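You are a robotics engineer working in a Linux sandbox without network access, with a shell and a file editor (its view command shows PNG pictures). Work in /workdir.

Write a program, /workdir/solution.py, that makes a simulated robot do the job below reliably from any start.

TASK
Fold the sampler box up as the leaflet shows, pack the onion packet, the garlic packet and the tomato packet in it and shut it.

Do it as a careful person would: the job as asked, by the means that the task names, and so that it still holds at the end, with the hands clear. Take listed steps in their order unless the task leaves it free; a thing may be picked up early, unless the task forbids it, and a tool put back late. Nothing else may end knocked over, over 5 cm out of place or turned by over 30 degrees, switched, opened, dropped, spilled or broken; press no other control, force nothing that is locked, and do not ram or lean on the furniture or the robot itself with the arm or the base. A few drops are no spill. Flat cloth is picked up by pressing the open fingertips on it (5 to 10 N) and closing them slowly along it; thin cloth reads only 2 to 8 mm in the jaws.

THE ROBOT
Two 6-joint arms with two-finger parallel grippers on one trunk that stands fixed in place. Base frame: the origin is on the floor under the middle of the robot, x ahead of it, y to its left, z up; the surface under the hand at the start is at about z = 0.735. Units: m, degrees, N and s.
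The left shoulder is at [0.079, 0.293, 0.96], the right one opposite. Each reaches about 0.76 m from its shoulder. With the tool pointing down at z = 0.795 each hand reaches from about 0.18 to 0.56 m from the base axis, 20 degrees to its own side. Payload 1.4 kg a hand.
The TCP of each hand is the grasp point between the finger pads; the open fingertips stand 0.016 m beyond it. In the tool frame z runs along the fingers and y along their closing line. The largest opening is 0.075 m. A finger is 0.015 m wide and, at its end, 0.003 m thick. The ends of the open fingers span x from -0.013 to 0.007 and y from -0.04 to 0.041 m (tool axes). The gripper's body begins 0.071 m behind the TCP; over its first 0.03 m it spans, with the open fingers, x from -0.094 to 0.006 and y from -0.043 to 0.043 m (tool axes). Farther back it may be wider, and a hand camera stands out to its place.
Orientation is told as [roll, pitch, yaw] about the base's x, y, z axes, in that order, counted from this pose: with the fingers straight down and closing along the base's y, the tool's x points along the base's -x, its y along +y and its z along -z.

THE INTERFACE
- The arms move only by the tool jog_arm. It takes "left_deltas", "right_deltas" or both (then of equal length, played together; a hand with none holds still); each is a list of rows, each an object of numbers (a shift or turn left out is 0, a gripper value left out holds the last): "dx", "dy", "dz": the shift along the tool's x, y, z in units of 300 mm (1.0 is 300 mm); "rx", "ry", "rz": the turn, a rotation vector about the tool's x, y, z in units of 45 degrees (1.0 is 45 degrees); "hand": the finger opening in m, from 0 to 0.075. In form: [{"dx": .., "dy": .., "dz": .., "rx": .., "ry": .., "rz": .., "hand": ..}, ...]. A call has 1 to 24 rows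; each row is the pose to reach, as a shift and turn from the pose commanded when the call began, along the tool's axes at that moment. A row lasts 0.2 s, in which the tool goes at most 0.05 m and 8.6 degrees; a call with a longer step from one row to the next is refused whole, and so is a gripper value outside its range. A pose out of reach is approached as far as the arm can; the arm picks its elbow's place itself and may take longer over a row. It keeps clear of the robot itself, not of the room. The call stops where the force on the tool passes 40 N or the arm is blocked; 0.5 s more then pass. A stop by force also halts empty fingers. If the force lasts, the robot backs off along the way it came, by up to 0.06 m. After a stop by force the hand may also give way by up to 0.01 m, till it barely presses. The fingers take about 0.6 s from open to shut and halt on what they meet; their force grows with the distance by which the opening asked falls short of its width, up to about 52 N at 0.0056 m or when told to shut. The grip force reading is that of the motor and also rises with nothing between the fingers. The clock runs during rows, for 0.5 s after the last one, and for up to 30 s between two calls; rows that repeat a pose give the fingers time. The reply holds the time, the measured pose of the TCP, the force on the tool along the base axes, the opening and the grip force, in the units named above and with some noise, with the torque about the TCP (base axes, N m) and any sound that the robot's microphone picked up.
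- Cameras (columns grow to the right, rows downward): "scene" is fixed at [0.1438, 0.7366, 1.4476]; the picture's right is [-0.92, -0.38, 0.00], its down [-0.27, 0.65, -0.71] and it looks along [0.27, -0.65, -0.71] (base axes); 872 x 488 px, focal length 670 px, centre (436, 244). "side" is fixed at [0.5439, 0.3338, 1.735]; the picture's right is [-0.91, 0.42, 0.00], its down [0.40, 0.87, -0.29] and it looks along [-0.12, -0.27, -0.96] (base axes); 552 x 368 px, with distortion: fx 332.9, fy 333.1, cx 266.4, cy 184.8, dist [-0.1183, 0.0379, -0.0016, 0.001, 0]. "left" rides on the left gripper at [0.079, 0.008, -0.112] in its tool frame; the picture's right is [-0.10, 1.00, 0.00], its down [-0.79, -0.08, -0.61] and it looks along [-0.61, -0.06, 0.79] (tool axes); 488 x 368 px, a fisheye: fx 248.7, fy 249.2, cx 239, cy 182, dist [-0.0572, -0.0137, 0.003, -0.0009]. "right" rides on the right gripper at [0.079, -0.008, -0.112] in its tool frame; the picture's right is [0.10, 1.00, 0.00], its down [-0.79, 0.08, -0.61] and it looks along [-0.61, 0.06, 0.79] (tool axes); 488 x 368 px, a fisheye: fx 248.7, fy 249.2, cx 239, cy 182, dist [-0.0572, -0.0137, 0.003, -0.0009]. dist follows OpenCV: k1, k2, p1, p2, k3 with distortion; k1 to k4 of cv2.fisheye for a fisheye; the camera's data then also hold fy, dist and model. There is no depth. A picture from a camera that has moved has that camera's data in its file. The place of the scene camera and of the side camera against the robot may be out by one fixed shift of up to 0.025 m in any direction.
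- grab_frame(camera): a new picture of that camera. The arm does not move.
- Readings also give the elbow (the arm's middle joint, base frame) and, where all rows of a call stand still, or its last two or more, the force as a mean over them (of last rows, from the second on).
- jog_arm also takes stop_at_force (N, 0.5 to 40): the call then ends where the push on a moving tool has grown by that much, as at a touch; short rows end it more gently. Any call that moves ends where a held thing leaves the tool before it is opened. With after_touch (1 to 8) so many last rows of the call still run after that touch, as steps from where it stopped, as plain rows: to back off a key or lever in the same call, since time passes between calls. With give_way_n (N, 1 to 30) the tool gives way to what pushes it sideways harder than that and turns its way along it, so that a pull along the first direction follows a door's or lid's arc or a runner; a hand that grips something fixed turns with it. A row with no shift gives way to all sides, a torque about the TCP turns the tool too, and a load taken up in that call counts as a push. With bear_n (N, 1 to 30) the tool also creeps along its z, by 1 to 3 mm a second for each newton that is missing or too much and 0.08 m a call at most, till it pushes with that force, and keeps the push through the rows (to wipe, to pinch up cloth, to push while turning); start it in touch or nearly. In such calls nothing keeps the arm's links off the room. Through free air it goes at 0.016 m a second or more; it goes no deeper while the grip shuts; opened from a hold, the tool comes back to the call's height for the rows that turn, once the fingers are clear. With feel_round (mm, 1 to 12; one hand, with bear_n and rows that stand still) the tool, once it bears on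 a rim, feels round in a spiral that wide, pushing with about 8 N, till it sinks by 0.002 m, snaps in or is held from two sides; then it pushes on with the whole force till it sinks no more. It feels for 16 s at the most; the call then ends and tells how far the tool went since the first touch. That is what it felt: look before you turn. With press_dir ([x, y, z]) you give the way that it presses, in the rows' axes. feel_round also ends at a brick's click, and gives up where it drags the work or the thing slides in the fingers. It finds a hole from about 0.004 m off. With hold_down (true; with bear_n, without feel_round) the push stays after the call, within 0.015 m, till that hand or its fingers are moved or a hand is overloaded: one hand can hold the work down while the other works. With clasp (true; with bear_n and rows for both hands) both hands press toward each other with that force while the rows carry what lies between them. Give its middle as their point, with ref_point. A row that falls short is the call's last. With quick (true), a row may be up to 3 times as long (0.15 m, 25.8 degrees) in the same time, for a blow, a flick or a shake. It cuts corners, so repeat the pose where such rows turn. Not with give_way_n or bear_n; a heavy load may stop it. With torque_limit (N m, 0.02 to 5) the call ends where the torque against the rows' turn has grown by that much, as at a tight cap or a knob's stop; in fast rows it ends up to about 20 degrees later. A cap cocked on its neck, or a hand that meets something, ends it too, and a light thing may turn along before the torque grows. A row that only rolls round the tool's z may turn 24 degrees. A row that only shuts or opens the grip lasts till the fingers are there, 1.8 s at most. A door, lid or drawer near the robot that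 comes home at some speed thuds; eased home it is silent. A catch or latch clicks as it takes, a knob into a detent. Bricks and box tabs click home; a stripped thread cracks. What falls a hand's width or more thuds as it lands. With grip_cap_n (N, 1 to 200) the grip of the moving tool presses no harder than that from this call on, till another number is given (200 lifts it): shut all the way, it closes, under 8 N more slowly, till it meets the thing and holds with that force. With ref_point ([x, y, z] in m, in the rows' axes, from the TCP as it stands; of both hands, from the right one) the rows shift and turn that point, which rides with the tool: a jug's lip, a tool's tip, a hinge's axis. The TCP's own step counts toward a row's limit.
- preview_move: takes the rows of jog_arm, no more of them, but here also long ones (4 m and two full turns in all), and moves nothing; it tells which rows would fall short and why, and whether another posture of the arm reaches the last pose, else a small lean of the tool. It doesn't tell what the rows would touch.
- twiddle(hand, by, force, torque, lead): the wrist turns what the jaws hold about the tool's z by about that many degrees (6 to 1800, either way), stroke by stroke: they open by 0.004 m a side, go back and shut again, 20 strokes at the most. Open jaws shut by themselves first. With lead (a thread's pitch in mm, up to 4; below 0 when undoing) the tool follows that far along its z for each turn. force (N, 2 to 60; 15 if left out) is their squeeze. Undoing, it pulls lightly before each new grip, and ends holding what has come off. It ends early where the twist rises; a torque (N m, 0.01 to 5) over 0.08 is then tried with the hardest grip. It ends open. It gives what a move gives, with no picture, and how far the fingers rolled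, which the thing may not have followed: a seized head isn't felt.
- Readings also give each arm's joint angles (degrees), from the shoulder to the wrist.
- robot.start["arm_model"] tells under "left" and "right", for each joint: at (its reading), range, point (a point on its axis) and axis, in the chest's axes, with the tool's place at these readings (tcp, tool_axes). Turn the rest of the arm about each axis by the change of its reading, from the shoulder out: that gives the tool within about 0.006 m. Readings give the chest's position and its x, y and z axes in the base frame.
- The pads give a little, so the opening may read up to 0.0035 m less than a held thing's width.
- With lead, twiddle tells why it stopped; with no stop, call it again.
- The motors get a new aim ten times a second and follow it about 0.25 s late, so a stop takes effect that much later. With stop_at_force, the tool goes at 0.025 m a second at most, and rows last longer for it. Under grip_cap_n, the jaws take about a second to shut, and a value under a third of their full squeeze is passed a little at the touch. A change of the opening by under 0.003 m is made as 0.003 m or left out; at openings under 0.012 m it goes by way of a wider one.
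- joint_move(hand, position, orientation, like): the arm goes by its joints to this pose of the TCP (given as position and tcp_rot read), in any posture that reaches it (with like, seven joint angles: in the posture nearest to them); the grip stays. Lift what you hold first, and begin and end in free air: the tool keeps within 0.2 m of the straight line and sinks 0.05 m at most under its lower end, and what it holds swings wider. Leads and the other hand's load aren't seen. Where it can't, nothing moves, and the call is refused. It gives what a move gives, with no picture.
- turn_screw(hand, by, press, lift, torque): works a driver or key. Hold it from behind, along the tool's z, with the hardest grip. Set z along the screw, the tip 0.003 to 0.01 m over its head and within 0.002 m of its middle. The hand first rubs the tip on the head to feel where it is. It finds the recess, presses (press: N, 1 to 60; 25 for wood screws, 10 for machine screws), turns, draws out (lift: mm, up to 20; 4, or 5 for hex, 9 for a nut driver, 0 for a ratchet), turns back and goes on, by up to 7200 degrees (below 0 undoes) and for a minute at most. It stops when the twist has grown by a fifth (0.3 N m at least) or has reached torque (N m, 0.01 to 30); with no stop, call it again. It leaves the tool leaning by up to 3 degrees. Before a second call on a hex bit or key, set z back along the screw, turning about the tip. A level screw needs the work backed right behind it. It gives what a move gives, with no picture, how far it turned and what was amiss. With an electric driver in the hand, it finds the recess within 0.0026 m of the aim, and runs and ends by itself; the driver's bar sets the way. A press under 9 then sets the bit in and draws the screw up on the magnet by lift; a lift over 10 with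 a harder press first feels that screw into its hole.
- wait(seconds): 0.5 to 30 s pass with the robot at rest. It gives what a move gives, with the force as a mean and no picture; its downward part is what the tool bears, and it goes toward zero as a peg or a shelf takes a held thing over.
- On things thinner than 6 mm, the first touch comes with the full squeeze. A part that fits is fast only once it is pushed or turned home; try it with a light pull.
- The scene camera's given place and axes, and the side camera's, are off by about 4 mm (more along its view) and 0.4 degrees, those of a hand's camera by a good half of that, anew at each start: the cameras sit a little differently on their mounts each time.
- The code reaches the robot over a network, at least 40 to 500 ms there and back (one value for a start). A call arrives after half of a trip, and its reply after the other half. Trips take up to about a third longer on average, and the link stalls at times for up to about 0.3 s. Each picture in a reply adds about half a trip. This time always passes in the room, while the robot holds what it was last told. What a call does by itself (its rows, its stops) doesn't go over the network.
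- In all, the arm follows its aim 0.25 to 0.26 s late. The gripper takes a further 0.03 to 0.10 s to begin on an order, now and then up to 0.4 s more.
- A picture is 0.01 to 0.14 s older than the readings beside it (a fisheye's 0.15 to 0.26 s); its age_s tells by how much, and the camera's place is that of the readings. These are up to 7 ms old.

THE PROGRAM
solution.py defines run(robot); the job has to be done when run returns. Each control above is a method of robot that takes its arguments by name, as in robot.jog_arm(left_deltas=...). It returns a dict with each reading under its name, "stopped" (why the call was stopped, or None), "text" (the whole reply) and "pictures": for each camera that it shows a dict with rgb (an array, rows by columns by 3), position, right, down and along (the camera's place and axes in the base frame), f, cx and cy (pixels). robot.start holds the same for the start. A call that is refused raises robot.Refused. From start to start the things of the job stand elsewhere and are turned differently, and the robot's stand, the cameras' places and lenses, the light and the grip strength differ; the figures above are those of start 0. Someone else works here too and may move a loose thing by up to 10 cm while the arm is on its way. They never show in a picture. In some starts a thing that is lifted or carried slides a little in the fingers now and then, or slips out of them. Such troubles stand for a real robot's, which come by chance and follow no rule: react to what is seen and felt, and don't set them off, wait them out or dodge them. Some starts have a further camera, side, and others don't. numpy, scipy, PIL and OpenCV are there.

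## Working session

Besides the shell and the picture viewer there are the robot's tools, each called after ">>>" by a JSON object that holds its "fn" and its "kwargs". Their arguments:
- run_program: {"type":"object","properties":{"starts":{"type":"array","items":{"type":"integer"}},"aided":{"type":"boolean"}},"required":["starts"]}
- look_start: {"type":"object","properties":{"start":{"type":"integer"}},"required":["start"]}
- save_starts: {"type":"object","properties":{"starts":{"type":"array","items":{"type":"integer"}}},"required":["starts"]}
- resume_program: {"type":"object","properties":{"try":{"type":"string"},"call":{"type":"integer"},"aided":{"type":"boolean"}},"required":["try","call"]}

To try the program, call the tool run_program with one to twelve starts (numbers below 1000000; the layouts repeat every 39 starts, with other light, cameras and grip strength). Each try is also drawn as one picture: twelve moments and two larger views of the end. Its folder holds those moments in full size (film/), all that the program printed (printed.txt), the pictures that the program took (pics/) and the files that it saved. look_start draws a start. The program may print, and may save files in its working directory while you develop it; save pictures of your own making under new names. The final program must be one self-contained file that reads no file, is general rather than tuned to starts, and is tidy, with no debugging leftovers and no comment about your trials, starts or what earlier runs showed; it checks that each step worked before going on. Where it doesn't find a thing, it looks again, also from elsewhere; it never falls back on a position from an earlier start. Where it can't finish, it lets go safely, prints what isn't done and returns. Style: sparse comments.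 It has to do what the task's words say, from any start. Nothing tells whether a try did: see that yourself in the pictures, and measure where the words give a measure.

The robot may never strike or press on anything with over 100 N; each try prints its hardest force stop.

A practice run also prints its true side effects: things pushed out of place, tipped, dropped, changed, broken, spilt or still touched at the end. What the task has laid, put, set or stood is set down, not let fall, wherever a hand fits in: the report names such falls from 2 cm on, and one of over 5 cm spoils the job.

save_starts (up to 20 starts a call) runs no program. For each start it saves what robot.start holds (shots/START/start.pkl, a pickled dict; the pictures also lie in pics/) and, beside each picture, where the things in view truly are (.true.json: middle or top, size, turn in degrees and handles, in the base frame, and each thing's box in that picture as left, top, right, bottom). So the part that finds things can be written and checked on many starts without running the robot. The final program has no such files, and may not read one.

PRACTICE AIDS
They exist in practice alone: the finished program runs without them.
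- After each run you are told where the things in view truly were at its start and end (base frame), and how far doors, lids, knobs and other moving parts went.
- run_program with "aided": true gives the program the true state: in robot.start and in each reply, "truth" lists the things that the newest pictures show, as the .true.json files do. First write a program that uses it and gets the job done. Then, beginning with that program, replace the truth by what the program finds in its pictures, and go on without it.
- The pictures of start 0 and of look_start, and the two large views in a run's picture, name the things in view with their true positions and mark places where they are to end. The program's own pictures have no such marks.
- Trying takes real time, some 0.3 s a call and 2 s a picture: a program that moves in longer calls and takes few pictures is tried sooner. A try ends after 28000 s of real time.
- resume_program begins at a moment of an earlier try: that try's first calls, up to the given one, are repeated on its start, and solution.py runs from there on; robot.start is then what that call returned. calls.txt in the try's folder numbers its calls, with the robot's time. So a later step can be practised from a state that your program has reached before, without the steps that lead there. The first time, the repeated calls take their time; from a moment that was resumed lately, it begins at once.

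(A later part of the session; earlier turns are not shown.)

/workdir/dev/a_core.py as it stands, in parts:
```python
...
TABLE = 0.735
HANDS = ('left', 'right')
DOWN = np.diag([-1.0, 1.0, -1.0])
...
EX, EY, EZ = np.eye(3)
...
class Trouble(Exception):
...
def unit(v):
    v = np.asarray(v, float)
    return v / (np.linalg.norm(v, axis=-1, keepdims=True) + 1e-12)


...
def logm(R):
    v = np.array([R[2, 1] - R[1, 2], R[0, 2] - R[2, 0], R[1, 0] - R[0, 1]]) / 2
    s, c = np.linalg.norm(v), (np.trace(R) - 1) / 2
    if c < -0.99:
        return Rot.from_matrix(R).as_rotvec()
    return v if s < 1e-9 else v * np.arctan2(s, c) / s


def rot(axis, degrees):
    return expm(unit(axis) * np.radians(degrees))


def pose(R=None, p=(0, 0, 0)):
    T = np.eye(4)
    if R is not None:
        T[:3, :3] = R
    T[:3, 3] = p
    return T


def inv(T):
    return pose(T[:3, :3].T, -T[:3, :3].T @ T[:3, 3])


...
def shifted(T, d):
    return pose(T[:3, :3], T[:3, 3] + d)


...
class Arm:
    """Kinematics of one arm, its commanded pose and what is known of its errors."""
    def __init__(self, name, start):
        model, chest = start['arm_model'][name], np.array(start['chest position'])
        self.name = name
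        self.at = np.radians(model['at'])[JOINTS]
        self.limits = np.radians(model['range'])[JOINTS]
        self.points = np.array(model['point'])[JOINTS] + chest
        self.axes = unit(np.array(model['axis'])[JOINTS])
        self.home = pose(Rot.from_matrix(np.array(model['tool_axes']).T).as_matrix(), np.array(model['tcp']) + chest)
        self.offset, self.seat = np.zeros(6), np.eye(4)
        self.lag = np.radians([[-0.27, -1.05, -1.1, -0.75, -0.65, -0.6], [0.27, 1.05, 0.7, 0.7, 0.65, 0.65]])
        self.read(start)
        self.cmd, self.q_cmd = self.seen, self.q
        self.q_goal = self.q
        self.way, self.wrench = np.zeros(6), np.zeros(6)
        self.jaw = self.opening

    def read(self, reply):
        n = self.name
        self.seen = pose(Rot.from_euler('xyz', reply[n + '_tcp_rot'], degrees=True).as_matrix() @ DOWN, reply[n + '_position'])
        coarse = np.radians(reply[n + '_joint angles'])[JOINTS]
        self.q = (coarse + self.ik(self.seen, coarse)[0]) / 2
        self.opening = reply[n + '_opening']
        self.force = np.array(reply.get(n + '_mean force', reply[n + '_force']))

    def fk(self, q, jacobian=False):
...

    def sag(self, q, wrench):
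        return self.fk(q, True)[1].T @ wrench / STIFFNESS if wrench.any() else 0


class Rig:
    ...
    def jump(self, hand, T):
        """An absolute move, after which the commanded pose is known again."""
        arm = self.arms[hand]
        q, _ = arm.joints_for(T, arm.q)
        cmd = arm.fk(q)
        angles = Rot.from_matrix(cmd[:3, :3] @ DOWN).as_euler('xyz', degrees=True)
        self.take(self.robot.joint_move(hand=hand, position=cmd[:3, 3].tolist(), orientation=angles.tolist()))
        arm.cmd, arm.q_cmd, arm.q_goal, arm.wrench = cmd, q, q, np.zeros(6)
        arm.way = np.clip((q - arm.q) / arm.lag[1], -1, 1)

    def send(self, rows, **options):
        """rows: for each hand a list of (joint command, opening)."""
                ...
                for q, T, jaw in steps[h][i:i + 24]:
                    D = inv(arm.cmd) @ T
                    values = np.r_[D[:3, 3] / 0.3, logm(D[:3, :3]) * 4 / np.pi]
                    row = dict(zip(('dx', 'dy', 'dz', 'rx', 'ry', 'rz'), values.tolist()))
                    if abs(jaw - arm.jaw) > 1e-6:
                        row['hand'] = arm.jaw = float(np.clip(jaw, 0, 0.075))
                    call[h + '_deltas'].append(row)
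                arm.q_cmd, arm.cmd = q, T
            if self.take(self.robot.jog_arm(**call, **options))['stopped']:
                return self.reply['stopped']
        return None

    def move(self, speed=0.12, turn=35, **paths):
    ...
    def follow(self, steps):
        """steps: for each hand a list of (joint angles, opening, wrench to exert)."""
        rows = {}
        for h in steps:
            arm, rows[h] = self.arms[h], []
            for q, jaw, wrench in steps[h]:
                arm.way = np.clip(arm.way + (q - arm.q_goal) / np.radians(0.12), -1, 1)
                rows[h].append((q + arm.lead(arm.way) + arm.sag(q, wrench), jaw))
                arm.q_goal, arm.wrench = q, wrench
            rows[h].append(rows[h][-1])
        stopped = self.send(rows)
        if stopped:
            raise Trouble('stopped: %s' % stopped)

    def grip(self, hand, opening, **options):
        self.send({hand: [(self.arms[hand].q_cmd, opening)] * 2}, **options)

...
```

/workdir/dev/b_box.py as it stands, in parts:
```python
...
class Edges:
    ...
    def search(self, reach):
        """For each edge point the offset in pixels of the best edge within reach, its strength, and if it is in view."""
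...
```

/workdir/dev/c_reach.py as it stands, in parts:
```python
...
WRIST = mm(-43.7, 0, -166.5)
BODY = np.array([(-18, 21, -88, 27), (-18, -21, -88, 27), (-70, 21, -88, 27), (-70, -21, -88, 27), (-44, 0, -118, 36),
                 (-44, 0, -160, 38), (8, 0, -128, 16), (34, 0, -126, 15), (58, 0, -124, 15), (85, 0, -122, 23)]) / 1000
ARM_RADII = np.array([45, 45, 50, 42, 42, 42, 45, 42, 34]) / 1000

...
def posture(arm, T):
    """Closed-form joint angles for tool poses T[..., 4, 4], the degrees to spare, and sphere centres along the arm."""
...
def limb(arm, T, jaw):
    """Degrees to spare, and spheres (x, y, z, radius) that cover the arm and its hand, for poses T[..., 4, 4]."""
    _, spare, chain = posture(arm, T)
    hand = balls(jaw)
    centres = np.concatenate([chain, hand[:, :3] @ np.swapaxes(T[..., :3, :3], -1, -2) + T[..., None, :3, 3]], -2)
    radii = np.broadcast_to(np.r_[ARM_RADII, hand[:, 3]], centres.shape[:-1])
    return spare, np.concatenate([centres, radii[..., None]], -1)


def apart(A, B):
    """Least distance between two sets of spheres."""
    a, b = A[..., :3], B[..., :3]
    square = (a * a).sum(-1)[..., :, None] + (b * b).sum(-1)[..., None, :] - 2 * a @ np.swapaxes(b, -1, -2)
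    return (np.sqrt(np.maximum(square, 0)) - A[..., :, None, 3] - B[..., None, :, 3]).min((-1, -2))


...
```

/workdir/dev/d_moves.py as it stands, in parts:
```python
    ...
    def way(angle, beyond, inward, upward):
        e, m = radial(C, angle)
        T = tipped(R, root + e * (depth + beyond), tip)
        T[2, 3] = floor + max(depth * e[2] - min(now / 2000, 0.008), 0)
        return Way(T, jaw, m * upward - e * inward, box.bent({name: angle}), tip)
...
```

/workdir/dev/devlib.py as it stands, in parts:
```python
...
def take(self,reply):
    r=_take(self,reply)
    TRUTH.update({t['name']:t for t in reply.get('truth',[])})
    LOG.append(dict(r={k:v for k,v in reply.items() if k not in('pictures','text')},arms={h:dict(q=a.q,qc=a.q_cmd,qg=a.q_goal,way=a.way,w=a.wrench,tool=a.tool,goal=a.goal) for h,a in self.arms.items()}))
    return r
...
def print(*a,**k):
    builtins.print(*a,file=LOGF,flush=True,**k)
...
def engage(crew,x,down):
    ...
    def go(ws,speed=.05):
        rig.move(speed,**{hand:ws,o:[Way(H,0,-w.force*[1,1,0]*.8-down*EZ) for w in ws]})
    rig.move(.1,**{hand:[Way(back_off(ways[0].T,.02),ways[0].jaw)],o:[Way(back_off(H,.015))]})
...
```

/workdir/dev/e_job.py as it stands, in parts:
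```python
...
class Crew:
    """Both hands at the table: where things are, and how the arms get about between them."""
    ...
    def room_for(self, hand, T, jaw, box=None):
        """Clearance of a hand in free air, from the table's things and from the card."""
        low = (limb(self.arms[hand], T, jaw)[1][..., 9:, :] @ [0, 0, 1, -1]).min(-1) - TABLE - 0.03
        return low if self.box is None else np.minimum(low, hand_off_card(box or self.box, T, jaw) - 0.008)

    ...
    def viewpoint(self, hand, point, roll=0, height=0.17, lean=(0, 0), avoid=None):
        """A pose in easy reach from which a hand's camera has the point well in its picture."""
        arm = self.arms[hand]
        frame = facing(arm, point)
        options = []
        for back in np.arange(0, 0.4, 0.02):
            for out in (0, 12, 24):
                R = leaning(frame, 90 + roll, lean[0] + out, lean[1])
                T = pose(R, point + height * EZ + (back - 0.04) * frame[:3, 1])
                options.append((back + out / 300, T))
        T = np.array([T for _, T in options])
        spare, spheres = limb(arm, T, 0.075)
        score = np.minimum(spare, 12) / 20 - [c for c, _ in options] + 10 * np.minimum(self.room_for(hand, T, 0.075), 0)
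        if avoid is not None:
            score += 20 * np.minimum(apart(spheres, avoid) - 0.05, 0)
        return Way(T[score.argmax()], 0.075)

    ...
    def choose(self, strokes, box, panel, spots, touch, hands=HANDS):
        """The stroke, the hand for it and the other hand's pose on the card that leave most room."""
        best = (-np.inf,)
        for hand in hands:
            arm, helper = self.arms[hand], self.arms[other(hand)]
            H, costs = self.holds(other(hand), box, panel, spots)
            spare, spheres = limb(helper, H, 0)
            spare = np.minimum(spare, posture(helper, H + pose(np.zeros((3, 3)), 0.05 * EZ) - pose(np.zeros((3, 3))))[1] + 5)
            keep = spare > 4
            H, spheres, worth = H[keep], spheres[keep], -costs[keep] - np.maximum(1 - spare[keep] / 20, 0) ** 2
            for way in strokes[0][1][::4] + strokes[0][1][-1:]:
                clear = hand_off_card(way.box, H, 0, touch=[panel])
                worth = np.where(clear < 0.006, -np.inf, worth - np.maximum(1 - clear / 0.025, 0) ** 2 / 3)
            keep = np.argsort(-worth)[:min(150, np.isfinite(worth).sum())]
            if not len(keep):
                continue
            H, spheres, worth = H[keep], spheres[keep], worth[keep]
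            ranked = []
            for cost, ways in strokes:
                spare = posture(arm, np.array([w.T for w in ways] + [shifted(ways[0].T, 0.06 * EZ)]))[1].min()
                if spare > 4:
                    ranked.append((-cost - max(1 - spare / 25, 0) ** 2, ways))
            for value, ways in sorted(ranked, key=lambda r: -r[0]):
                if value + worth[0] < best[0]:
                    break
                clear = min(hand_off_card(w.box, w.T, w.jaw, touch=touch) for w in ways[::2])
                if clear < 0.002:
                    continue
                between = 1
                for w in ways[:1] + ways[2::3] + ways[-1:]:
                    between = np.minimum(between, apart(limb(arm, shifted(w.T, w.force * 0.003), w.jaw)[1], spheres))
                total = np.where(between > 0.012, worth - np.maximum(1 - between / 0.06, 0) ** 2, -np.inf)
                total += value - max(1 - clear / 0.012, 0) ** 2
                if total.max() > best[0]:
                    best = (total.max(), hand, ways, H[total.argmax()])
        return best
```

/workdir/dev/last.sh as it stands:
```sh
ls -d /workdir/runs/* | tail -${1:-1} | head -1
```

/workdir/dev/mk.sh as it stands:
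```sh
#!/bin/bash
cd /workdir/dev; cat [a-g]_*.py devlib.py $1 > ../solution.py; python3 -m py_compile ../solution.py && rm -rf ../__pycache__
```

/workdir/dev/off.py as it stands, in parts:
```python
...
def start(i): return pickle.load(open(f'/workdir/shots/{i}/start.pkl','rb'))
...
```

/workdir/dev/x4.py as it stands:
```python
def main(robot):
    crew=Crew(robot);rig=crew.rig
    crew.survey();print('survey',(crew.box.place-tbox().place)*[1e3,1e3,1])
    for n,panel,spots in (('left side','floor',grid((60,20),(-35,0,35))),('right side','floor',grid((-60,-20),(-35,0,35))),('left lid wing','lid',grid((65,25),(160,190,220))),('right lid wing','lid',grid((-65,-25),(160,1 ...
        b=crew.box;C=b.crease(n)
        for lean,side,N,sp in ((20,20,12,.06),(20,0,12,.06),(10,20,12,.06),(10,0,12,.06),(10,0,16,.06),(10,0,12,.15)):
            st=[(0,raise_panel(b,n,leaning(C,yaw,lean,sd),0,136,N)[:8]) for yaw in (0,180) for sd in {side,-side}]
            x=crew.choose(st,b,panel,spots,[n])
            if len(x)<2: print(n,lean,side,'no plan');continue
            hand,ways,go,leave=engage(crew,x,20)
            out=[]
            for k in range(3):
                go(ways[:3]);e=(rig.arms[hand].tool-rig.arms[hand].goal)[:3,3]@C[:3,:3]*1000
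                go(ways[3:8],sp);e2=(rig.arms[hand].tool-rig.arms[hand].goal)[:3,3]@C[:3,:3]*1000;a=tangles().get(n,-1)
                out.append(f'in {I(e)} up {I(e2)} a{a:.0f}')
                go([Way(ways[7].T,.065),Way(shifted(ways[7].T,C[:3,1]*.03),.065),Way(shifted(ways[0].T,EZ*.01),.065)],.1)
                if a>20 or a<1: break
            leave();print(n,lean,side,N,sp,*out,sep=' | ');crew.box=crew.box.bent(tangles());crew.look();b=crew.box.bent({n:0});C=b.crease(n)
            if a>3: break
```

```bash
cd /workdir/dev; cat > x5.py <<'E'
def rows_to(arm,Ts):
    out=[]
    for T in Ts:
        D=inv(arm.cmd)@T;out.append(dict(zip(('dx','dy','dz','rx','ry','rz'),np.r_[D[:3,3]/.3,logm(D[:3,:3])*4/np.pi].tolist())))
    return out
def main(robot):
    crew=Crew(robot);rig=crew.rig;R=rig.arms['right'];L=rig.arms['left']
    rig.jump('left',crew.parks['left']);rig.jump('right',pose(DOWN,(.32,-.1,.9)))
    rig.grip('left',0);rig.grip('right',0)
    res=[];rng=np.random.default_rng(0)
    def probe(Ts,kind):
        r=robot.preview_move(right_deltas=rows_to(R,Ts));res.append((kind,Ts,L.cmd,{k:v for k,v in r.items() if k not in('pictures','truth')}))
        return r
    for y in (-.1,.05):
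        for z in (.75,.8,.88):
            for yaw in (0,45,90):
                Ts=[pose(rot(EZ,yaw)@DOWN,(x,y,z)) for x in np.linspace(.32,.09,24)]
                r=probe(Ts,'stand')
    print(res[0][3]);
    rig.jump('right',pose(DOWN,(.36,-.2,.85)))
    for k in range(6):
        rig.jump('left',pose(rot(EZ,rng.uniform(-90,40))@rot(EX,rng.uniform(-25,10))@rot(EY,rng.uniform(-20,10))@DOWN,(.36,.1,.8)))
        for j in range(8):
            Rr=rot(EZ,rng.uniform(-40,110))@rot(EX,rng.uniform(-10,25))@rot(EY,rng.uniform(-20,10))@DOWN;x=rng.uniform(.3,.42)
            probe([pose(Rr,(x,y,.8)) for y in np.linspace(-.13,.1,24)],'hand')
    print(res[-1][3]['text'])
    pickle.dump(res,open('res.pkl','wb'))
    r=robot.jog_arm(right_deltas=rows_to(R,[pose(DOWN,(x,-.2,.85)) for x in np.linspace(.35,.1,12)]));print(r['text'],r['stopped'])
E
./mk.sh x5.py
```

```text
(no output)
```

>>> {"fn": "run_program", "kwargs": {"starts": [26]}}

```text
start 26: the program ran to its end; ended at 41 s after 78 calls; force stops 0; side effects: none; picture: runs/016_start26/film.png
truly, at the start (base frame, m): sampler box middle [0.332, 0.078, 0.736], turned -137.0 degrees; onion packet middle [0.453, -0.453, 0.751], turned 104.0 degrees; sampler box inside top [0.333, 0.077, 0.738], turned -137.0 degrees; garlic packet middle [0.428, -0.368, 0.751], turned 107.0 degrees; tomato packet middle [0.403, -0.284, 0.751], turned 110.0 degrees; sampler box right side middle [0.244, -0.004, 0.736], turned to 0.0 degrees (shut 90.0, open 0.0); sampler box right back ear middle [0.306, -0.071, 0.736], turned to 0.0 degrees (shut 90.0, open 0.0); sampler box right front ear middle [0.18, 0.066, 0.736], turned to -0.0 degrees (shut 90.0, open 0.0); sampler box back wall middle [0.395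, 0.01, 0.736], turned to -0.0 degrees (shut 90.0, open 0.0); packet tray middle [0.428, -0.368, 0.74], turned 17.0 degrees; sampler box right lid wing middle [0.376, -0.131, 0.736], turned to 0.0 degrees (shut 90.0, open 0.0); sampler box front wall middle [0.269, 0.146, 0.736], turned to -0.0 degrees (shut 90.0, open 0.0); sampler box lid middle [0.454, -0.055, 0.736], turned to -0.0 degrees (shut 90.0, open 0.0); sampler box wall top middle [0.251, 0.166, 0.736], turned to -0.0 degrees (shut 90.0, open 0.0); sampler box inner wall middle [0.233, 0.185, 0.736], turned to 0.0 degrees (shut 90.0, open 0.0); sampler box left side middle [0.421, 0.159, 0.736], turned to 0.0 degrees (shut 90.0, open 0.0)
truly, at the end (base frame, m): sampler box middle [0.332, 0.078, 0.736], turned -137.0 degrees; onion packet middle [0.453, -0.453, 0.751], turned 104.0 degrees; sampler box inside top [0.333, 0.077, 0.738], turned -137.0 degrees; garlic packet middle [0.428, -0.368, 0.751], turned 107.0 degrees; tomato packet middle [0.403, -0.284, 0.751], turned 110.0 degrees; sampler box left side middle [0.421, 0.159, 0.736], turned to 0.0 degrees (shut 90.0, open 0.0); sampler box front wall middle [0.269, 0.146, 0.736], turned to -0.0 degrees (shut 90.0, open 0.0); sampler box back wall middle [0.395, 0.01, 0.736], turned to -0.0 degrees (shut 90.0, open 0.0); sampler box wall top middle [0.251, 0.166, 0.736], turned to -0.0 degrees (shut 90.0, open 0.0); sampler box left front ear middle [0.356, 0.229, 0.736], turned to -0.0 degrees (shut 90.0, open 0.0); sampler box left back ear middle [0.483, 0.091, 0.736], turned to 0.0 degrees (shut 90.0, open 0.0); sampler box inner wall middle [0.233, 0.185, 0.736], turned to 0.0 degrees (shut 90.0, open 0.0); sampler box right side middle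 [0.244, -0.004, 0.736], turned to 0.0 degrees (shut 90.0, open 0.0); sampler box right front ear middle [0.18, 0.066, 0.736], turned to -0.0 degrees (shut 90.0, open 0.0); sampler box right back ear middle [0.306, -0.071, 0.736], turned to 0.0 degrees (shut 90.0, open 0.0); sampler box lid middle [0.454, -0.055, 0.736], turned to -0.0 degrees (shut 90.0, open 0.0)
truly, parts that move: sampler box right side turns from 90 (shut) to 0 (open) degrees: 0 at the start, 0 to 0 on the way, 0 at the end; sampler box right back ear turns from 90 (shut) to 0 (open) degrees: 0 at the start, 0 to 0 on the way, 0 at the end; sampler box right front ear turns from 90 (shut) to 0 (open) degrees: -0 at the start, -0 to -0 on the way, -0 at the end; sampler box back wall turns from 90 (shut) to 0 (open) degrees: -0 at the start, -0 to -0 on the way, -0 at the end; sampler box right lid wing turns from 90 (shut) to 0 (open) degrees: 0 at the start, 0 to 0 on the way, 0 at the end; sampler box front wall turns from 90 (shut) to 0 (open) degrees: -0 at the start, -0 to -0 on the way, -0 at the end; sampler box lid turns from 90 (shut) to 0 (open) degrees: -0 at the start, -0 to -0 on the way, -0 at the end; sampler box wall top turns from 90 (shut) to 0 (open) degrees: -0 at the start, -0 to -0 on the way, -0 at the end
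```

```bash
cd /workdir; cat $(dev/last.sh)/log.txt | cut -c1-1200
```

```text
{'stopped': None, 'text': "right hand would fall short: row 8, 9, 10, 11, 12, 13, 14, 15, 16, 17, 18, 19, 20, 21, 22, 23, 24 (row 8: the arm would meet the robot's body; short by 0.005 m and 0.0 degrees; no clear posture reaches the last pose from here)", 'right hand would fall short': "row 8, 9, 10, 11, 12, 13, 14, 15, 16, 17, 18, 19, 20, 21, 22, 23, 24 (row 8: the arm would meet the robot's body; short by 0.005 m and 0.0 degrees; no clear posture reaches the last pose from here)"}
right hand would fall short: row 13, 14, 15, 16, 17, 18, 19, 20, 21, 22, 23, 24 (row 13: the arm would meet the other arm; short by 0.011 m and 0.0 degrees; no clear posture reaches the last pose from here; it does with the tool turned by [-7.0, -13.0, -2.0] degrees about the base axes)
t: 40.5
left_position: [0.3575, 0.1029, 0.7928]
left_tcp_rot: [-0.2, 9.1, 14.9]
left_force: [5.6, -3.0, -1.3]
left_wrist_torque: [0.12, 0.02, -0.04]
left_opening: 0.0
left_grip_force: 39.7
left_joint angles: [26.1, 42.7, 0.0, 92.2, 51.9, 83.9, 40.6]
left_elbow: [0.2391, 0.2119, 1.1539]
right_position: [0.1768, -0.199, 0.8497]
right_tcp_rot: [0.5, -0.2, 1.1]
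right_force: [4.3, 1.0, 0.4]
right_wrist_torque: [0.03, -0.05, 0.05]
right_opening: 0.0
right_grip_force: 40.7
right_joint angles: [32.1, -10.5, 0.0, 145.1, 45.0, 89.7, 31.1]
right_elbow: [0.0359, -0.315, 1.2201]
right hand out of reach, approached as far as the arm can: row 9 (row 9: the arm would meet the robot's body; short by 0.005 m and 0.0 degrees)
right joints allow a turn about the tool's z of: [0.0, 0.0]
chest position: [0.0002, -0.0001, 0.96]
chest axes: [[1.0, 0.0, 0.0], [0.0, 1.0, 0.0], [0.0, 0.0, 1.0]] None
```

```bash
cd /workdir/dev; cat > t6.py <<'E'
from off import *
import re
res=pickle.load(open(sys.argv[1]+'/res.pkl','rb'));st=start(26);L,R=Arm('left',st),Arm('right',st)
out=[]
for kind,Ts,TL,r in res:
    m=re.search(r'\(row (\d+): ([^;]*); short by ([\d.]+)',r['text'])
    if not m: out.append('-');continue
    k=int(m[1])-1;T=Ts[k];d=unit(Ts[1][:3,3]-Ts[0][:3,3]);T=shifted(T,-d*float(m[3]))
    S=limb(R,T,0)[1]
    if kind=='stand':
        i=(S[9:,0]-S[9:,3]).argmin();print(T[:3,3]*1e3,round(np.degrees(np.arctan2(-T[1,0],-T[0,0]))),'nearest',i,S[9+i]*1e3,m[2][-12:])
    else:
        SL=limb(L,TL,0)[1];D=np.linalg.norm(S[:,None,:3]-SL[None,:,:3],axis=-1)-S[:,None,3]-SL[None,:,3];i=np.unravel_index(D.argmin(),D.shape)
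        out.append('%d(%d,%d)%s'%(D.min()*1e3,*i,'' if 'other arm' in m[2] else m[2][-10:]))
print(*out)
E
python3 t6.py $(./last.sh)
```

```text
[ 255. -100.  750.] 0 nearest 9 [ 170. -100.  872.   23.] robot's body
[ 228. -100.  750.] 45 nearest 9 [ 167.9 -160.1  872.    23. ] robot's body
[ 207. -100.  750.] 90 nearest 0 [186. -82. 838.  27.] robot's body
[ 171. -100.  800.] 0 nearest 9 [  86. -100.  922.   23.] robot's body
[ 186. -100.  800.] 45 nearest 9 [ 125.9 -160.1  922.    23. ] robot's body
[ 190. -100.  800.] 90 nearest 0 [169. -82. 888.  27.] robot's body
[255.  50. 750.] 0 nearest 9 [170.  50. 872.  23.] robot's body
[228.  50. 750.] 45 nearest 9 [167.9 -10.1 872.   23. ] robot's body
[207.  50. 750.] 90 nearest 0 [186.  68. 838.  27.] robot's body
[171.  50. 800.] 0 nearest 9 [ 86.  50. 922.  23.] robot's body
[186.  50. 800.] 45 nearest 9 [125.9 -10.1 922.   23. ] robot's body
[190.  50. 800.] 90 nearest 0 [169.  68. 888.  27.] robot's body
- - - - - - -14(9,28) -12(11,28) shoulder) 0(18,17) -6(9,10) 22(11,12) -10(9,12)is posture -3(12,28) 11(11,28) 18(8,7) 18(11,12) 6(9,12) 9(8,7) 26(8,8) 18(8,7) 6(9,12) -9(11,12) 24(8,8) 24(7,8) 17(8,8) 30(8,8) 30(8,8) 20(6,8) 24(8,8) 24(8,8) - 14(8,7) 4(8,18) 26(11,12) 11(8,7) 15(8,8) 11(12,12) 14(8,7) 15(8,7) 4(8,7) 10(8,7) -20(23,12) 14(8,7) 14(8,8) 20(8,8) 11(12,12) 11(8,7) 0(11,10) 9(23,10) -2(11,10) 9(12,10) 12(11,18) 7(11,10) -2(12,10)
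```

```bash
cd /workdir/dev; python3 - <<'E'
s=open('a_core.py').read()
s=s.replace('''            if self.take(self.robot.jog_arm(**call, **options))['stopped']:
                return self.reply['stopped']
        return None
''','''            reply = self.take(self.robot.jog_arm(**call, **options))
            amiss = reply['stopped'] or next((line for line in reply['text'].splitlines() if 'out of reach' in line), None)
            if amiss:
                for h in rows:
                    self.arms[h].let_go()
                raise Trouble(amiss)
''')
s=s.replace('''        stopped = self.send(rows)
        if stopped:
            raise Trouble('stopped: %s' % stopped)
''','''        self.send(rows)
''')
s=s.replace('''    def sag(self''','''    def let_go(self):
        """After a call that was cut short the command is about where the arm stands."""
        self.cmd, self.q_cmd, self.q_goal, self.synced = self.seen, self.q, self.q, False
        self.way, self.wrench, self.jaw = np.zeros(6), np.zeros(6), self.opening

    def sag(self''')
s=s.replace('''        self.cmd, self.q_cmd = self.seen, self.q
        self.q_goal = self.q
        self.way, self.wrench = np.zeros(6), np.zeros(6)
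        self.jaw = self.opening
''','''        self.let_go()
''')
s=s.replace("arm.cmd, arm.q_cmd, arm.q_goal, arm.wrench = cmd, q, q, np.zeros(6)","arm.cmd, arm.q_cmd, arm.q_goal, arm.wrench, arm.synced = cmd, q, q, np.zeros(6), True")
open('a_core.py','w').write(s)
s=open('c_reach.py').read()
s=s.replace("(-18, 21, -88, 27), (-18, -21, -88, 27), (-70, 21, -88, 27), (-70, -21, -88, 27)","(-18, 22, -88, 28), (-18, -22, -88, 28), (-70, 22, -88, 30), (-70, -22, -88, 30)")
s=s.replace("45, 42, 34]) / 1000","47, 45, 44]) / 1000\nSTAND_FRONT, STAND_TOP = 0.162, 0.9")
s=s.replace('''    return spare, np.concatenate([centres, radii[..., None]], -1)
''','''    stand = (np.maximum(centres[..., 0] - STAND_FRONT, centres[..., 2] - STAND_TOP) - radii)[..., 6:].min(-1)
    return np.minimum(spare, 4 + 800 * stand), np.concatenate([centres, radii[..., None]], -1)


def commanded(arm, way):
    """The pose that has to be asked for to exert a Way's force."""
    q = posture(arm, way.T)[0]
    return arm.fk(q + arm.sag(q, way.wrench)) if way.wrench.any() else way.T
''')
open('c_reach.py','w').write(s)
s=open('e_job.py').read()
s=s.replace('''        low = (limb(self.arms[hand], T, jaw)[1][..., 9:, :] @ [0, 0, 1, -1]).min(-1) - TABLE - 0.03
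''','''        spare, spheres = limb(self.arms[hand], T, jaw)
        low = np.minimum((spheres[..., 9:, :] @ [0, 0, 1, -1]).min(-1) - TABLE - 0.03, (spare - 3) / 800)
''')
s=s.replace("(back - 0.04) * frame","(back + 0.3 * height - 0.03) * frame")
s=s.replace('''            spare = np.minimum(spare, posture(helper, H + pose(np.zeros((3, 3)), 0.05 * EZ) - pose(np.zeros((3, 3))))[1] + 5)
''','''            for rise in (-0.06, 0.06):
                spare = np.minimum(spare, limb(helper, pose(p=rise * EZ) @ H, 0)[0] + 2)
''')
s=s.replace("spare = posture(arm, np.array([w.T for w in ways] + [shifted(ways[0].T, 0.06 * EZ)]))[1].min()","spare = limb(arm, np.array([w.T for w in ways] + [shifted(ways[0].T, 0.06 * EZ)]), ways[0].jaw)[0].min()")
s=s.replace('''                between = 1
                for w in ways[:1] + ways[2::3] + ways[-1:]:
                    between = np.minimum(between, apart(limb(arm, shifted(w.T, w.force * 0.003), w.jaw)[1], spheres))
''','''                between = 1
                for w in ways[:1] + ways[2::3] + ways[-1:]:
                    spare, worker = limb(arm, commanded(arm, w), w.jaw)
                    between = np.minimum(between, apart(worker, spheres)) if spare > 2 else 0 * worth
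''')
s=s.replace("between > 0.012, worth - np.maximum(1 - between / 0.06, 0) ** 2","between > 0.02, worth - np.maximum(1 - between / 0.07, 0) ** 2")
open('e_job.py','w').write(s)
s=open('devlib.py').read()
s=s.replace("*[1,1,0]*.8","*[1,1,0]*.25").replace("if k not in('pictures','text')","if k not in('pictures',)")
open('devlib.py','w').write(s)
s=open('x4.py').read()
s=s.replace("((20,20,12,.06),(20,0,12,.06),(10,20,12,.06),(10,0,12,.06),(10,0,16,.06),(10,0,12,.15))","((5,20,11,.06),(5,0,11,.06),(8,0,11,.06),(5,0,15,.06),(5,0,11,.15))").replace("136,N)","136,N,.075)").replace(".065",".075").replace("engage(crew,x,20)","engage(crew,x,22)")
open('x4.py','w').write(s)
E
./mk.sh x4.py
```

```text
(no output)
```

>>> {"fn": "run_program", "kwargs": {"starts": [26,36], "aided": true}}

```text
start 26: the program ran to its end; ended at 91 s after 42 calls; force stops 1, the hardest at 40 N; side effects: sampler is still touched; picture: runs/017_start26/film.png
truly, at the start (base frame, m): sampler box middle [0.332, 0.078, 0.736], turned -137.0 degrees; onion packet middle [0.453, -0.453, 0.751], turned 104.0 degrees; sampler box inside top [0.333, 0.077, 0.738], turned -137.0 degrees; garlic packet middle [0.428, -0.368, 0.751], turned 107.0 degrees; tomato packet middle [0.403, -0.284, 0.751], turned 110.0 degrees; sampler box right side middle [0.244, -0.004, 0.736], turned to 0.0 degrees (shut 90.0, open 0.0); sampler box right back ear middle [0.306, -0.071, 0.736], turned to 0.0 degrees (shut 90.0, open 0.0); sampler box right front ear middle [0.18, 0.066, 0.736], turned to -0.0 degrees (shut 90.0, open 0.0); sampler box back wall middle [0.395, 0.01, 0.736], turned to -0.0 degrees (shut 90.0, open 0.0); packet tray middle [0.428, -0.368, 0.74], turned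 17.0 degrees; sampler box right lid wing middle [0.376, -0.131, 0.736], turned to 0.0 degrees (shut 90.0, open 0.0); sampler box front wall middle [0.269, 0.146, 0.736], turned to -0.0 degrees (shut 90.0, open 0.0); sampler box lid middle [0.454, -0.055, 0.736], turned to -0.0 degrees (shut 90.0, open 0.0); sampler box wall top middle [0.251, 0.166, 0.736], turned to -0.0 degrees (shut 90.0, open 0.0); sampler box inner wall middle [0.233, 0.185, 0.736], turned to 0.0 degrees (shut 90.0, open 0.0); sampler box left side middle [0.421, 0.159, 0.736], turned to 0.0 degrees (shut 90.0, open 0.0)
truly, at the end (base frame, m): sampler box middle [0.333, 0.079, 0.736], turned -137.0 degrees; onion packet middle [0.453, -0.453, 0.751], turned 104.0 degrees; sampler box inside top [0.334, 0.077, 0.738], turned -137.0 degrees; garlic packet middle [0.428, -0.368, 0.751], turned 107.0 degrees; tomato packet middle [0.403, -0.284, 0.751], turned 110.0 degrees; sampler box right side middle [0.244, -0.003, 0.737], turned to 0.2 degrees (shut 90.0, open 0.0); sampler box left side middle [0.421, 0.159, 0.743], turned to 15.2 degrees (shut 90.0, open 0.0); sampler box left front ear middle [0.356, 0.229, 0.743], turned to -0.0 degrees (shut 90.0, open 0.0); sampler box right back ear middle [0.307, -0.071, 0.737], turned to 0.2 degrees (shut 90.0, open 0.0); sampler box front wall middle [0.27, 0.147, 0.737], turned to 0.0 degrees (shut 90.0, open 0.0); sampler box right front ear middle [0.18, 0.067, 0.737], turned to -0.0 degrees (shut 90.0, open 0.0); sampler box wall top middle [0.252, 0.167, 0.737], turned to -0.0 degrees (shut 90.0, open 0.0); sampler box inner wall middle [0.234, 0.186, 0.737], turned to -0.0 degrees (shut 90.0, open 0.0); sampler box left back ear middle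 [0.483, 0.092, 0.743], turned to 0.1 degrees (shut 90.0, open 0.0); sampler box back wall middle [0.396, 0.01, 0.737], turned to 0.0 degrees (shut 90.0, open 0.0); sampler box right lid wing middle [0.376, -0.13, 0.737], turned to -0.0 degrees (shut 90.0, open 0.0)
truly, parts that move: sampler box right side turns from 90 (shut) to 0 (open) degrees: 0 at the start, 0 to 0.2 on the way, 0.2 at the end; sampler box right back ear turns from 90 (shut) to 0 (open) degrees: 0 at the start, 0 to 0.2 on the way, 0.2 at the end; sampler box right front ear turns from 90 (shut) to 0 (open) degrees: -0 at the start, -0 to -0 on the way, -0 at the end; sampler box back wall turns from 90 (shut) to 0 (open) degrees: -0 at the start, -0 to 0.2 on the way, 0 at the end; sampler box right lid wing turns from 90 (shut) to 0 (open) degrees: 0 at the start, 0 to 0 on the way, -0 at the end; sampler box front wall turns from 90 (shut) to 0 (open) degrees: -0 at the start, -0 to -0 on the way, 0 at the end; sampler box lid turns from 90 (shut) to 0 (open) degrees: -0 at the start, -0 to -0 on the way, -0 at the end; sampler box wall top turns from 90 (shut) to 0 (open) degrees: -0 at the start, -0 to -0 on the way, -0 at the end

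start 36: the program ran to its end; ended at 90 s after 41 calls; force stops 0; side effects: sampler is still touched; picture: runs/017_start36/film.png
truly, at the start (base frame, m): sampler box middle [0.355, -0.016, 0.736], turned -74.0 degrees; onion packet middle [0.373, -0.427, 0.751], turned 70.0 degrees; sampler box inside top [0.357, -0.015, 0.738], turned -74.0 degrees; garlic packet middle [0.399, -0.342, 0.751], turned 73.0 degrees; tomato packet middle [0.424, -0.258, 0.751], turned 76.0 degrees; sampler box front wall middle [0.266, -0.041, 0.736], turned to -0.0 degrees (shut 90.0, open 0.0); sampler box wall top middle [0.24, -0.048, 0.736], turned to -0.0 degrees (shut 90.0, open 0.0); sampler box inner wall middle [0.215, -0.055, 0.736], turned to -0.0 degrees (shut 90.0, open 0.0); sampler box left front ear middle [0.231, 0.074, 0.736], turned to -0.0 degrees (shut 90.0, open 0.0); packet tray middle [0.399, -0.342, 0.74], turned -17.0 degrees; sampler box left side middle [0.323, 0.1, 0.736], turned to 0.0 degrees (shut 90.0, open 0.0); sampler box right front ear middle [0.297, -0.157, 0.736], turned to -0.0 degrees (shut 90.0, open 0.0); sampler box right side middle [0.388, -0.131, 0.736], turned to 0.0 degrees (shut 90.0, open 0.0); sampler box back wall middle [0.445, 0.01, 0.736], turned to -0.0 degrees (shut 90.0, open 0.0); sampler box left back ear middle [0.411, 0.125, 0.736], turned to 0.0 degrees (shut 90.0, open 0.0); sampler box right back ear middle [0.477, -0.106, 0.736], turned to 0.0 degrees (shut 90.0, open 0.0)
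truly, at the end (base frame, m): sampler box middle [0.358, -0.018, 0.736], turned -75.0 degrees; onion packet middle [0.373, -0.427, 0.751], turned 70.0 degrees; sampler box inside top [0.359, -0.017, 0.738], turned -75.0 degrees; garlic packet middle [0.399, -0.342, 0.751], turned 73.0 degrees; tomato packet middle [0.424, -0.258, 0.751], turned 76.0 degrees; sampler box right side middle [0.389, -0.134, 0.737], turned to 0.0 degrees (shut 90.0, open 0.0); sampler box left side middle [0.326, 0.098, 0.739], turned to 7.0 degrees (shut 90.0, open 0.0); sampler box left front ear middle [0.235, 0.073, 0.739], turned to 0.0 degrees (shut 90.0, open 0.0); sampler box right front ear middle [0.297, -0.158, 0.737], turned to 0.0 degrees (shut 90.0, open 0.0); sampler box front wall middle [0.268, -0.042, 0.737], turned to 0.0 degrees (shut 90.0, open 0.0); sampler box right back ear middle [0.478, -0.109, 0.737], turned to 0.0 degrees (shut 90.0, open 0.0); sampler box wall top middle [0.242, -0.049, 0.737], turned to -0.0 degrees (shut 90.0, open 0.0); sampler box inner wall middle [0.217, -0.056, 0.737], turned to -0.0 degrees (shut 90.0, open 0.0); sampler box left back ear middle [0.415, 0.122, 0.739], turned to 0.0 degrees (shut 90.0, open 0.0); sampler box back wall middle [0.447, 0.007, 0.736], turned to 0.0 degrees (shut 90.0, open 0.0); sampler box right lid wing middle [0.563, -0.076, 0.737], turned to 0.0 degrees (shut 90.0, open 0.0)
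truly, parts that move: sampler box front wall turns from 90 (shut) to 0 (open) degrees: -0 at the start, -0 to -0 on the way, 0 at the end; sampler box wall top turns from 90 (shut) to 0 (open) degrees: -0 at the start, -0 to -0 on the way, -0 at the end; sampler box inner wall turns from 90 (shut) to 0 (open) degrees: -0 at the start, -0 to -0 on the way, -0 at the end; sampler box left front ear turns from 90 (shut) to 0 (open) degrees: -0 at the start, -0 to -0 on the way, 0 at the end; sampler box left side turns from 90 (shut) to 0 (open) degrees: 0 at the start, 0 to 24.8 on the way, 7 at the end; sampler box right front ear turns from 90 (shut) to 0 (open) degrees: -0 at the start, -0 to -0 on the way, 0 at the end; sampler box right side turns from 90 (shut) to 0 (open) degrees: 0 at the start, 0 to 0 on the way, 0 at the end; sampler box back wall turns from 90 (shut) to 0 (open) degrees: -0 at the start, -0 to -0 on the way, 0 at the end
```

```bash
cd /workdir; cat $(dev/last.sh 2)/log.txt $(dev/last.sh)/log.txt | cut -c1-200
```

```text
survey [10.3  0.3 -0.2]
   left -0.96 z 8,34,-94 x 3,-94,-34 hold 60,35,3
left side | 5 | 20 | 11 | 0.06 | in -8,-5,-1 up -16,-38,-8 a6 | in -7,-6,-1 up -7,-2,-5 a38
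   right -0.85 z -8,-34,-94 x 3,-94,34 hold -60,-35,3
Traceback (most recent call last):
  File "solution.py", line 1014, in run
    try: main(robot)
         ~~~~^^^^^^^
  File "solution.py", line 1057, in main
    go(ways[:3]);e=(rig.arms[hand].tool-rig.arms[hand].goal)[:3,3]@C[:3,:3]*1000
    ~~^^^^^^^^^^
  File "solution.py", line 1038, in go
    rig.move(speed,**{hand:ws,o:[Way(H,0,-w.force*[1,1,0]*.25-down*EZ) for w in ws]})
    ~~~~~~~~^^^^^^^^^^^^^^^^^^^^^^^^^^^^^^^^^^^^^^^^^^^^^^^^^^^^^^^^^^^^^^^^^^^^^^^^^
  File "solution.py", line 266, in move
    self.follow(steps)
    ~~~~~~~~~~~^^^^^^^
  File "solution.py", line 278, in follow
    self.send(rows)
    ~~~~~~~~~^^^^^^
  File "solution.py", line 243, in send
    raise Trouble(amiss)
<run_path>.Trouble: stopped in row 4 (right hand): the force on the tool passed its limit at 40 N (the readings are from after the stop); the commanded pose is now the measured one

survey [-0.3  7.4 -0.1]
   left -0.73 z 8,-34,-94 x -3,-94,34 hold 60,-35,2
left side | 5 | 20 | 11 | 0.06 | in 3,-3,1 up 5,4,-13 a18 | in 4,-5,1 up 5,2,-11 a25
   right -0.82 z -8,34,-94 x -3,-94,-34 hold -60,-35,3
Traceback (most recent call last):
  File "solution.py", line 1014, in run
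    try: main(robot)
         ~~~~^^^^^^^
  File "solution.py", line 1054, in main
    hand,ways,go,leave=engage(crew,x,22)
                       ~~~~~~^^^^^^^^^^^
  File "solution.py", line 1040, in engage
    rig.move(.05,**{o:[Way(H),Way(H,0,-down*EZ)]})
    ~~~~~~~~^^^^^^^^^^^^^^^^^^^^^^^^^^^^^^^^^^^^^^
  File "solution.py", line 266, in move
    self.follow(steps)
    ~~~~~~~~~~~^^^^^^^
  File "solution.py", line 278, in follow
    self.send(rows)
    ~~~~~~~~~^^^^^^
  File "solution.py", line 243, in send
    raise Trouble(amiss)
<run_path>.Trouble: left hand out of reach, approached as far as the arm can: row 7 (row 7: the arm would meet the robot's body; short by 0.009 m and 2.0 degrees)
```

```bash
cd /workdir/dev; cat > t5.py <<'E'
from off import *
st,LOG,CAMS=pickle.load(open(sys.argv[1]+'/log.pkl','rb'))
for i,e in list(enumerate(LOG))[int(sys.argv[2]):]:
    print(i,e['r']['t'],end=' ')
    for h in HANDS:
        a=e['arms'][h];arm=Arm(h,st);print(h[0],'F',np.round(e['r'][h+'_force']),'w',a['w'][:3].round(),'tool',(a['tool'][:3,3]*1e3).round(),'cmd',(arm.fk(a['qc'])[:3,3]*1e3).round(),end=' ')
    print()
for h in HANDS:
    a=LOG[-1]['arms'][h];arm=Arm(h,st);print(np.degrees(a['q']),np.degrees(a['qc']),np.degrees(a['qg']));s,S=limb(arm,arm.fk(a['qc']),0);print(s,(S[S[:,0].argsort()[:4]]*1e3).round().tolist())
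E
python3 t5.py ../runs/017_start26 -7; python3 t5.py ../runs/017_start36 -3
```

```text
20 74.2 l F [10.  5. -2.] w [-5. -5. -2.] tool [403. 151. 781.] cmd [359. 128. 783.] r F [-3. -4. 27.] w [  1.   1. -22.] tool [316.   4. 751.] cmd [274. -58. 698.] 
21 76.5 l F [0. 0. 3.] w [0. 0. 0.] tool [422. 166. 765.] cmd [416. 157. 757.] r F [-2. -3. 24.] w [  0.   0. -22.] tool [315.   2. 750.] cmd [262. -68. 696.] 
22 80.1 l F [-1. -0. -3.] w [0. 0. 0.] tool [418. 174. 844.] cmd [420. 167. 856.] r F [-1. -1. -3.] w [0. 0. 0.] tool [309.  -3. 843.] cmd [304.  -9. 852.] 
23 84.8 l F [-4.  1.  0.] w [0. 0. 0.] tool [373. 170. 833.] cmd [368. 164. 831.] r F [-5. -2.  1.] w [0. 0. 0.] tool [267. -13. 824.] cmd [261. -19. 827.] 
24 86.6 l F [0. 0. 2.] w [0. 0. 0.] tool [366. 158. 768.] cmd [356. 150. 761.] r F [ 1. -2.  2.] w [0. 0. 0.] tool [262.  -7. 773.] cmd [249. -15. 771.] 
25 89.3 l F [-1.  2. 23.] w [  0.   0. -22.] tool [364. 158. 749.] cmd [350. 175. 703.] r F [ 0. -1.  4.] w [0. 0. 0.] tool [262.  -6. 773.] cmd [249. -15. 771.] 
26 90.9 l F [0. 2. 4.] w [ -2.  -2. -22.] tool [364. 157. 752.] cmd [335. 169. 705.] r F [ 1. -1.  2.] w [ 8.  7. -4.] tool [259.  -7. 755.] cmd [331.  44. 779.] 
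[ 15.8  42.1 106.2  33.1  65.3 -13.1] [ 17.1  48.  109.2  28.6  70.6 -14.2] [ 16.2  41.8 105.9  33.1  64.9 -13.1]
48.61977456950156 [[142.0, 275.0, 1019.0, 45.0], [204.0, 256.0, 1078.0, 45.0], [267.0, 237.0, 1137.0, 50.0], [284.0, 247.0, 821.0, 23.0]]
[ 38.7  37.  119.6  23.4  67.8  86.2] [ 38.6  38.4 112.8   9.1  69.2  89.5] [ 39.   38.4 117.   23.5  67.4  86.6]
28.43167419137146 [[118.0, -254.0, 1029.0, 45.0], [161.0, -219.0, 1098.0, 45.0], [204.0, -185.0, 1167.0, 50.0], [237.0, -159.0, 1121.0, 42.0]]
23 85.2 l F [ 5. -2. -0.] w [0. 0. 0.] tool [291.  55. 832.] cmd [295.  43. 841.] r F [ 4.  4. -1.] w [0. 0. 0.] tool [ 368. -130.  824.] cmd [ 373. -137.  830.] 
24 87.1 l F [0. 1. 4.] w [0. 0. 0.] tool [298.  50. 766.] cmd [298.  38. 766.] r F [0. 2. 2.] w [0. 0. 0.] tool [ 376. -127.  774.] cmd [ 376. -135.  769.] 
25 89.4 l F [-4.  6. 20.] w [  0.   0. -22.] tool [296.  50. 751.] cmd [246. 104. 705.] r F [0. 0. 2.] w [0. 0. 0.] tool [ 377. -127.  774.] cmd [ 376. -135.  769.] 
[ 39.   27.  134.9  -1.5  86.7  85.4] [ 39.3  33.3 137.8   6.4  93.4  84. ] [ 39.   26.8 135.4  -4.4  86.4  85.5]
-2.1796061275433853 [[113.0, 257.0, 1034.0, 45.0], [150.0, 226.0, 1107.0, 45.0], [177.0, 42.0, 822.0, 23.0], [188.0, 195.0, 1181.0, 50.0]]
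[ 27.   27.1 121.7  11.1  90.9  10.7] [ 26.8  27.9 122.4  10.3  91.1  10.6] [ 27.   26.9 121.7  11.1  90.5  11. ]
52.52114503239409 [[115.0, -273.0, 1038.0, 45.0], [151.0, -254.0, 1116.0, 45.0], [188.0, -235.0, 1193.0, 50.0], [227.0, -216.0, 1148.0, 42.0]]
```

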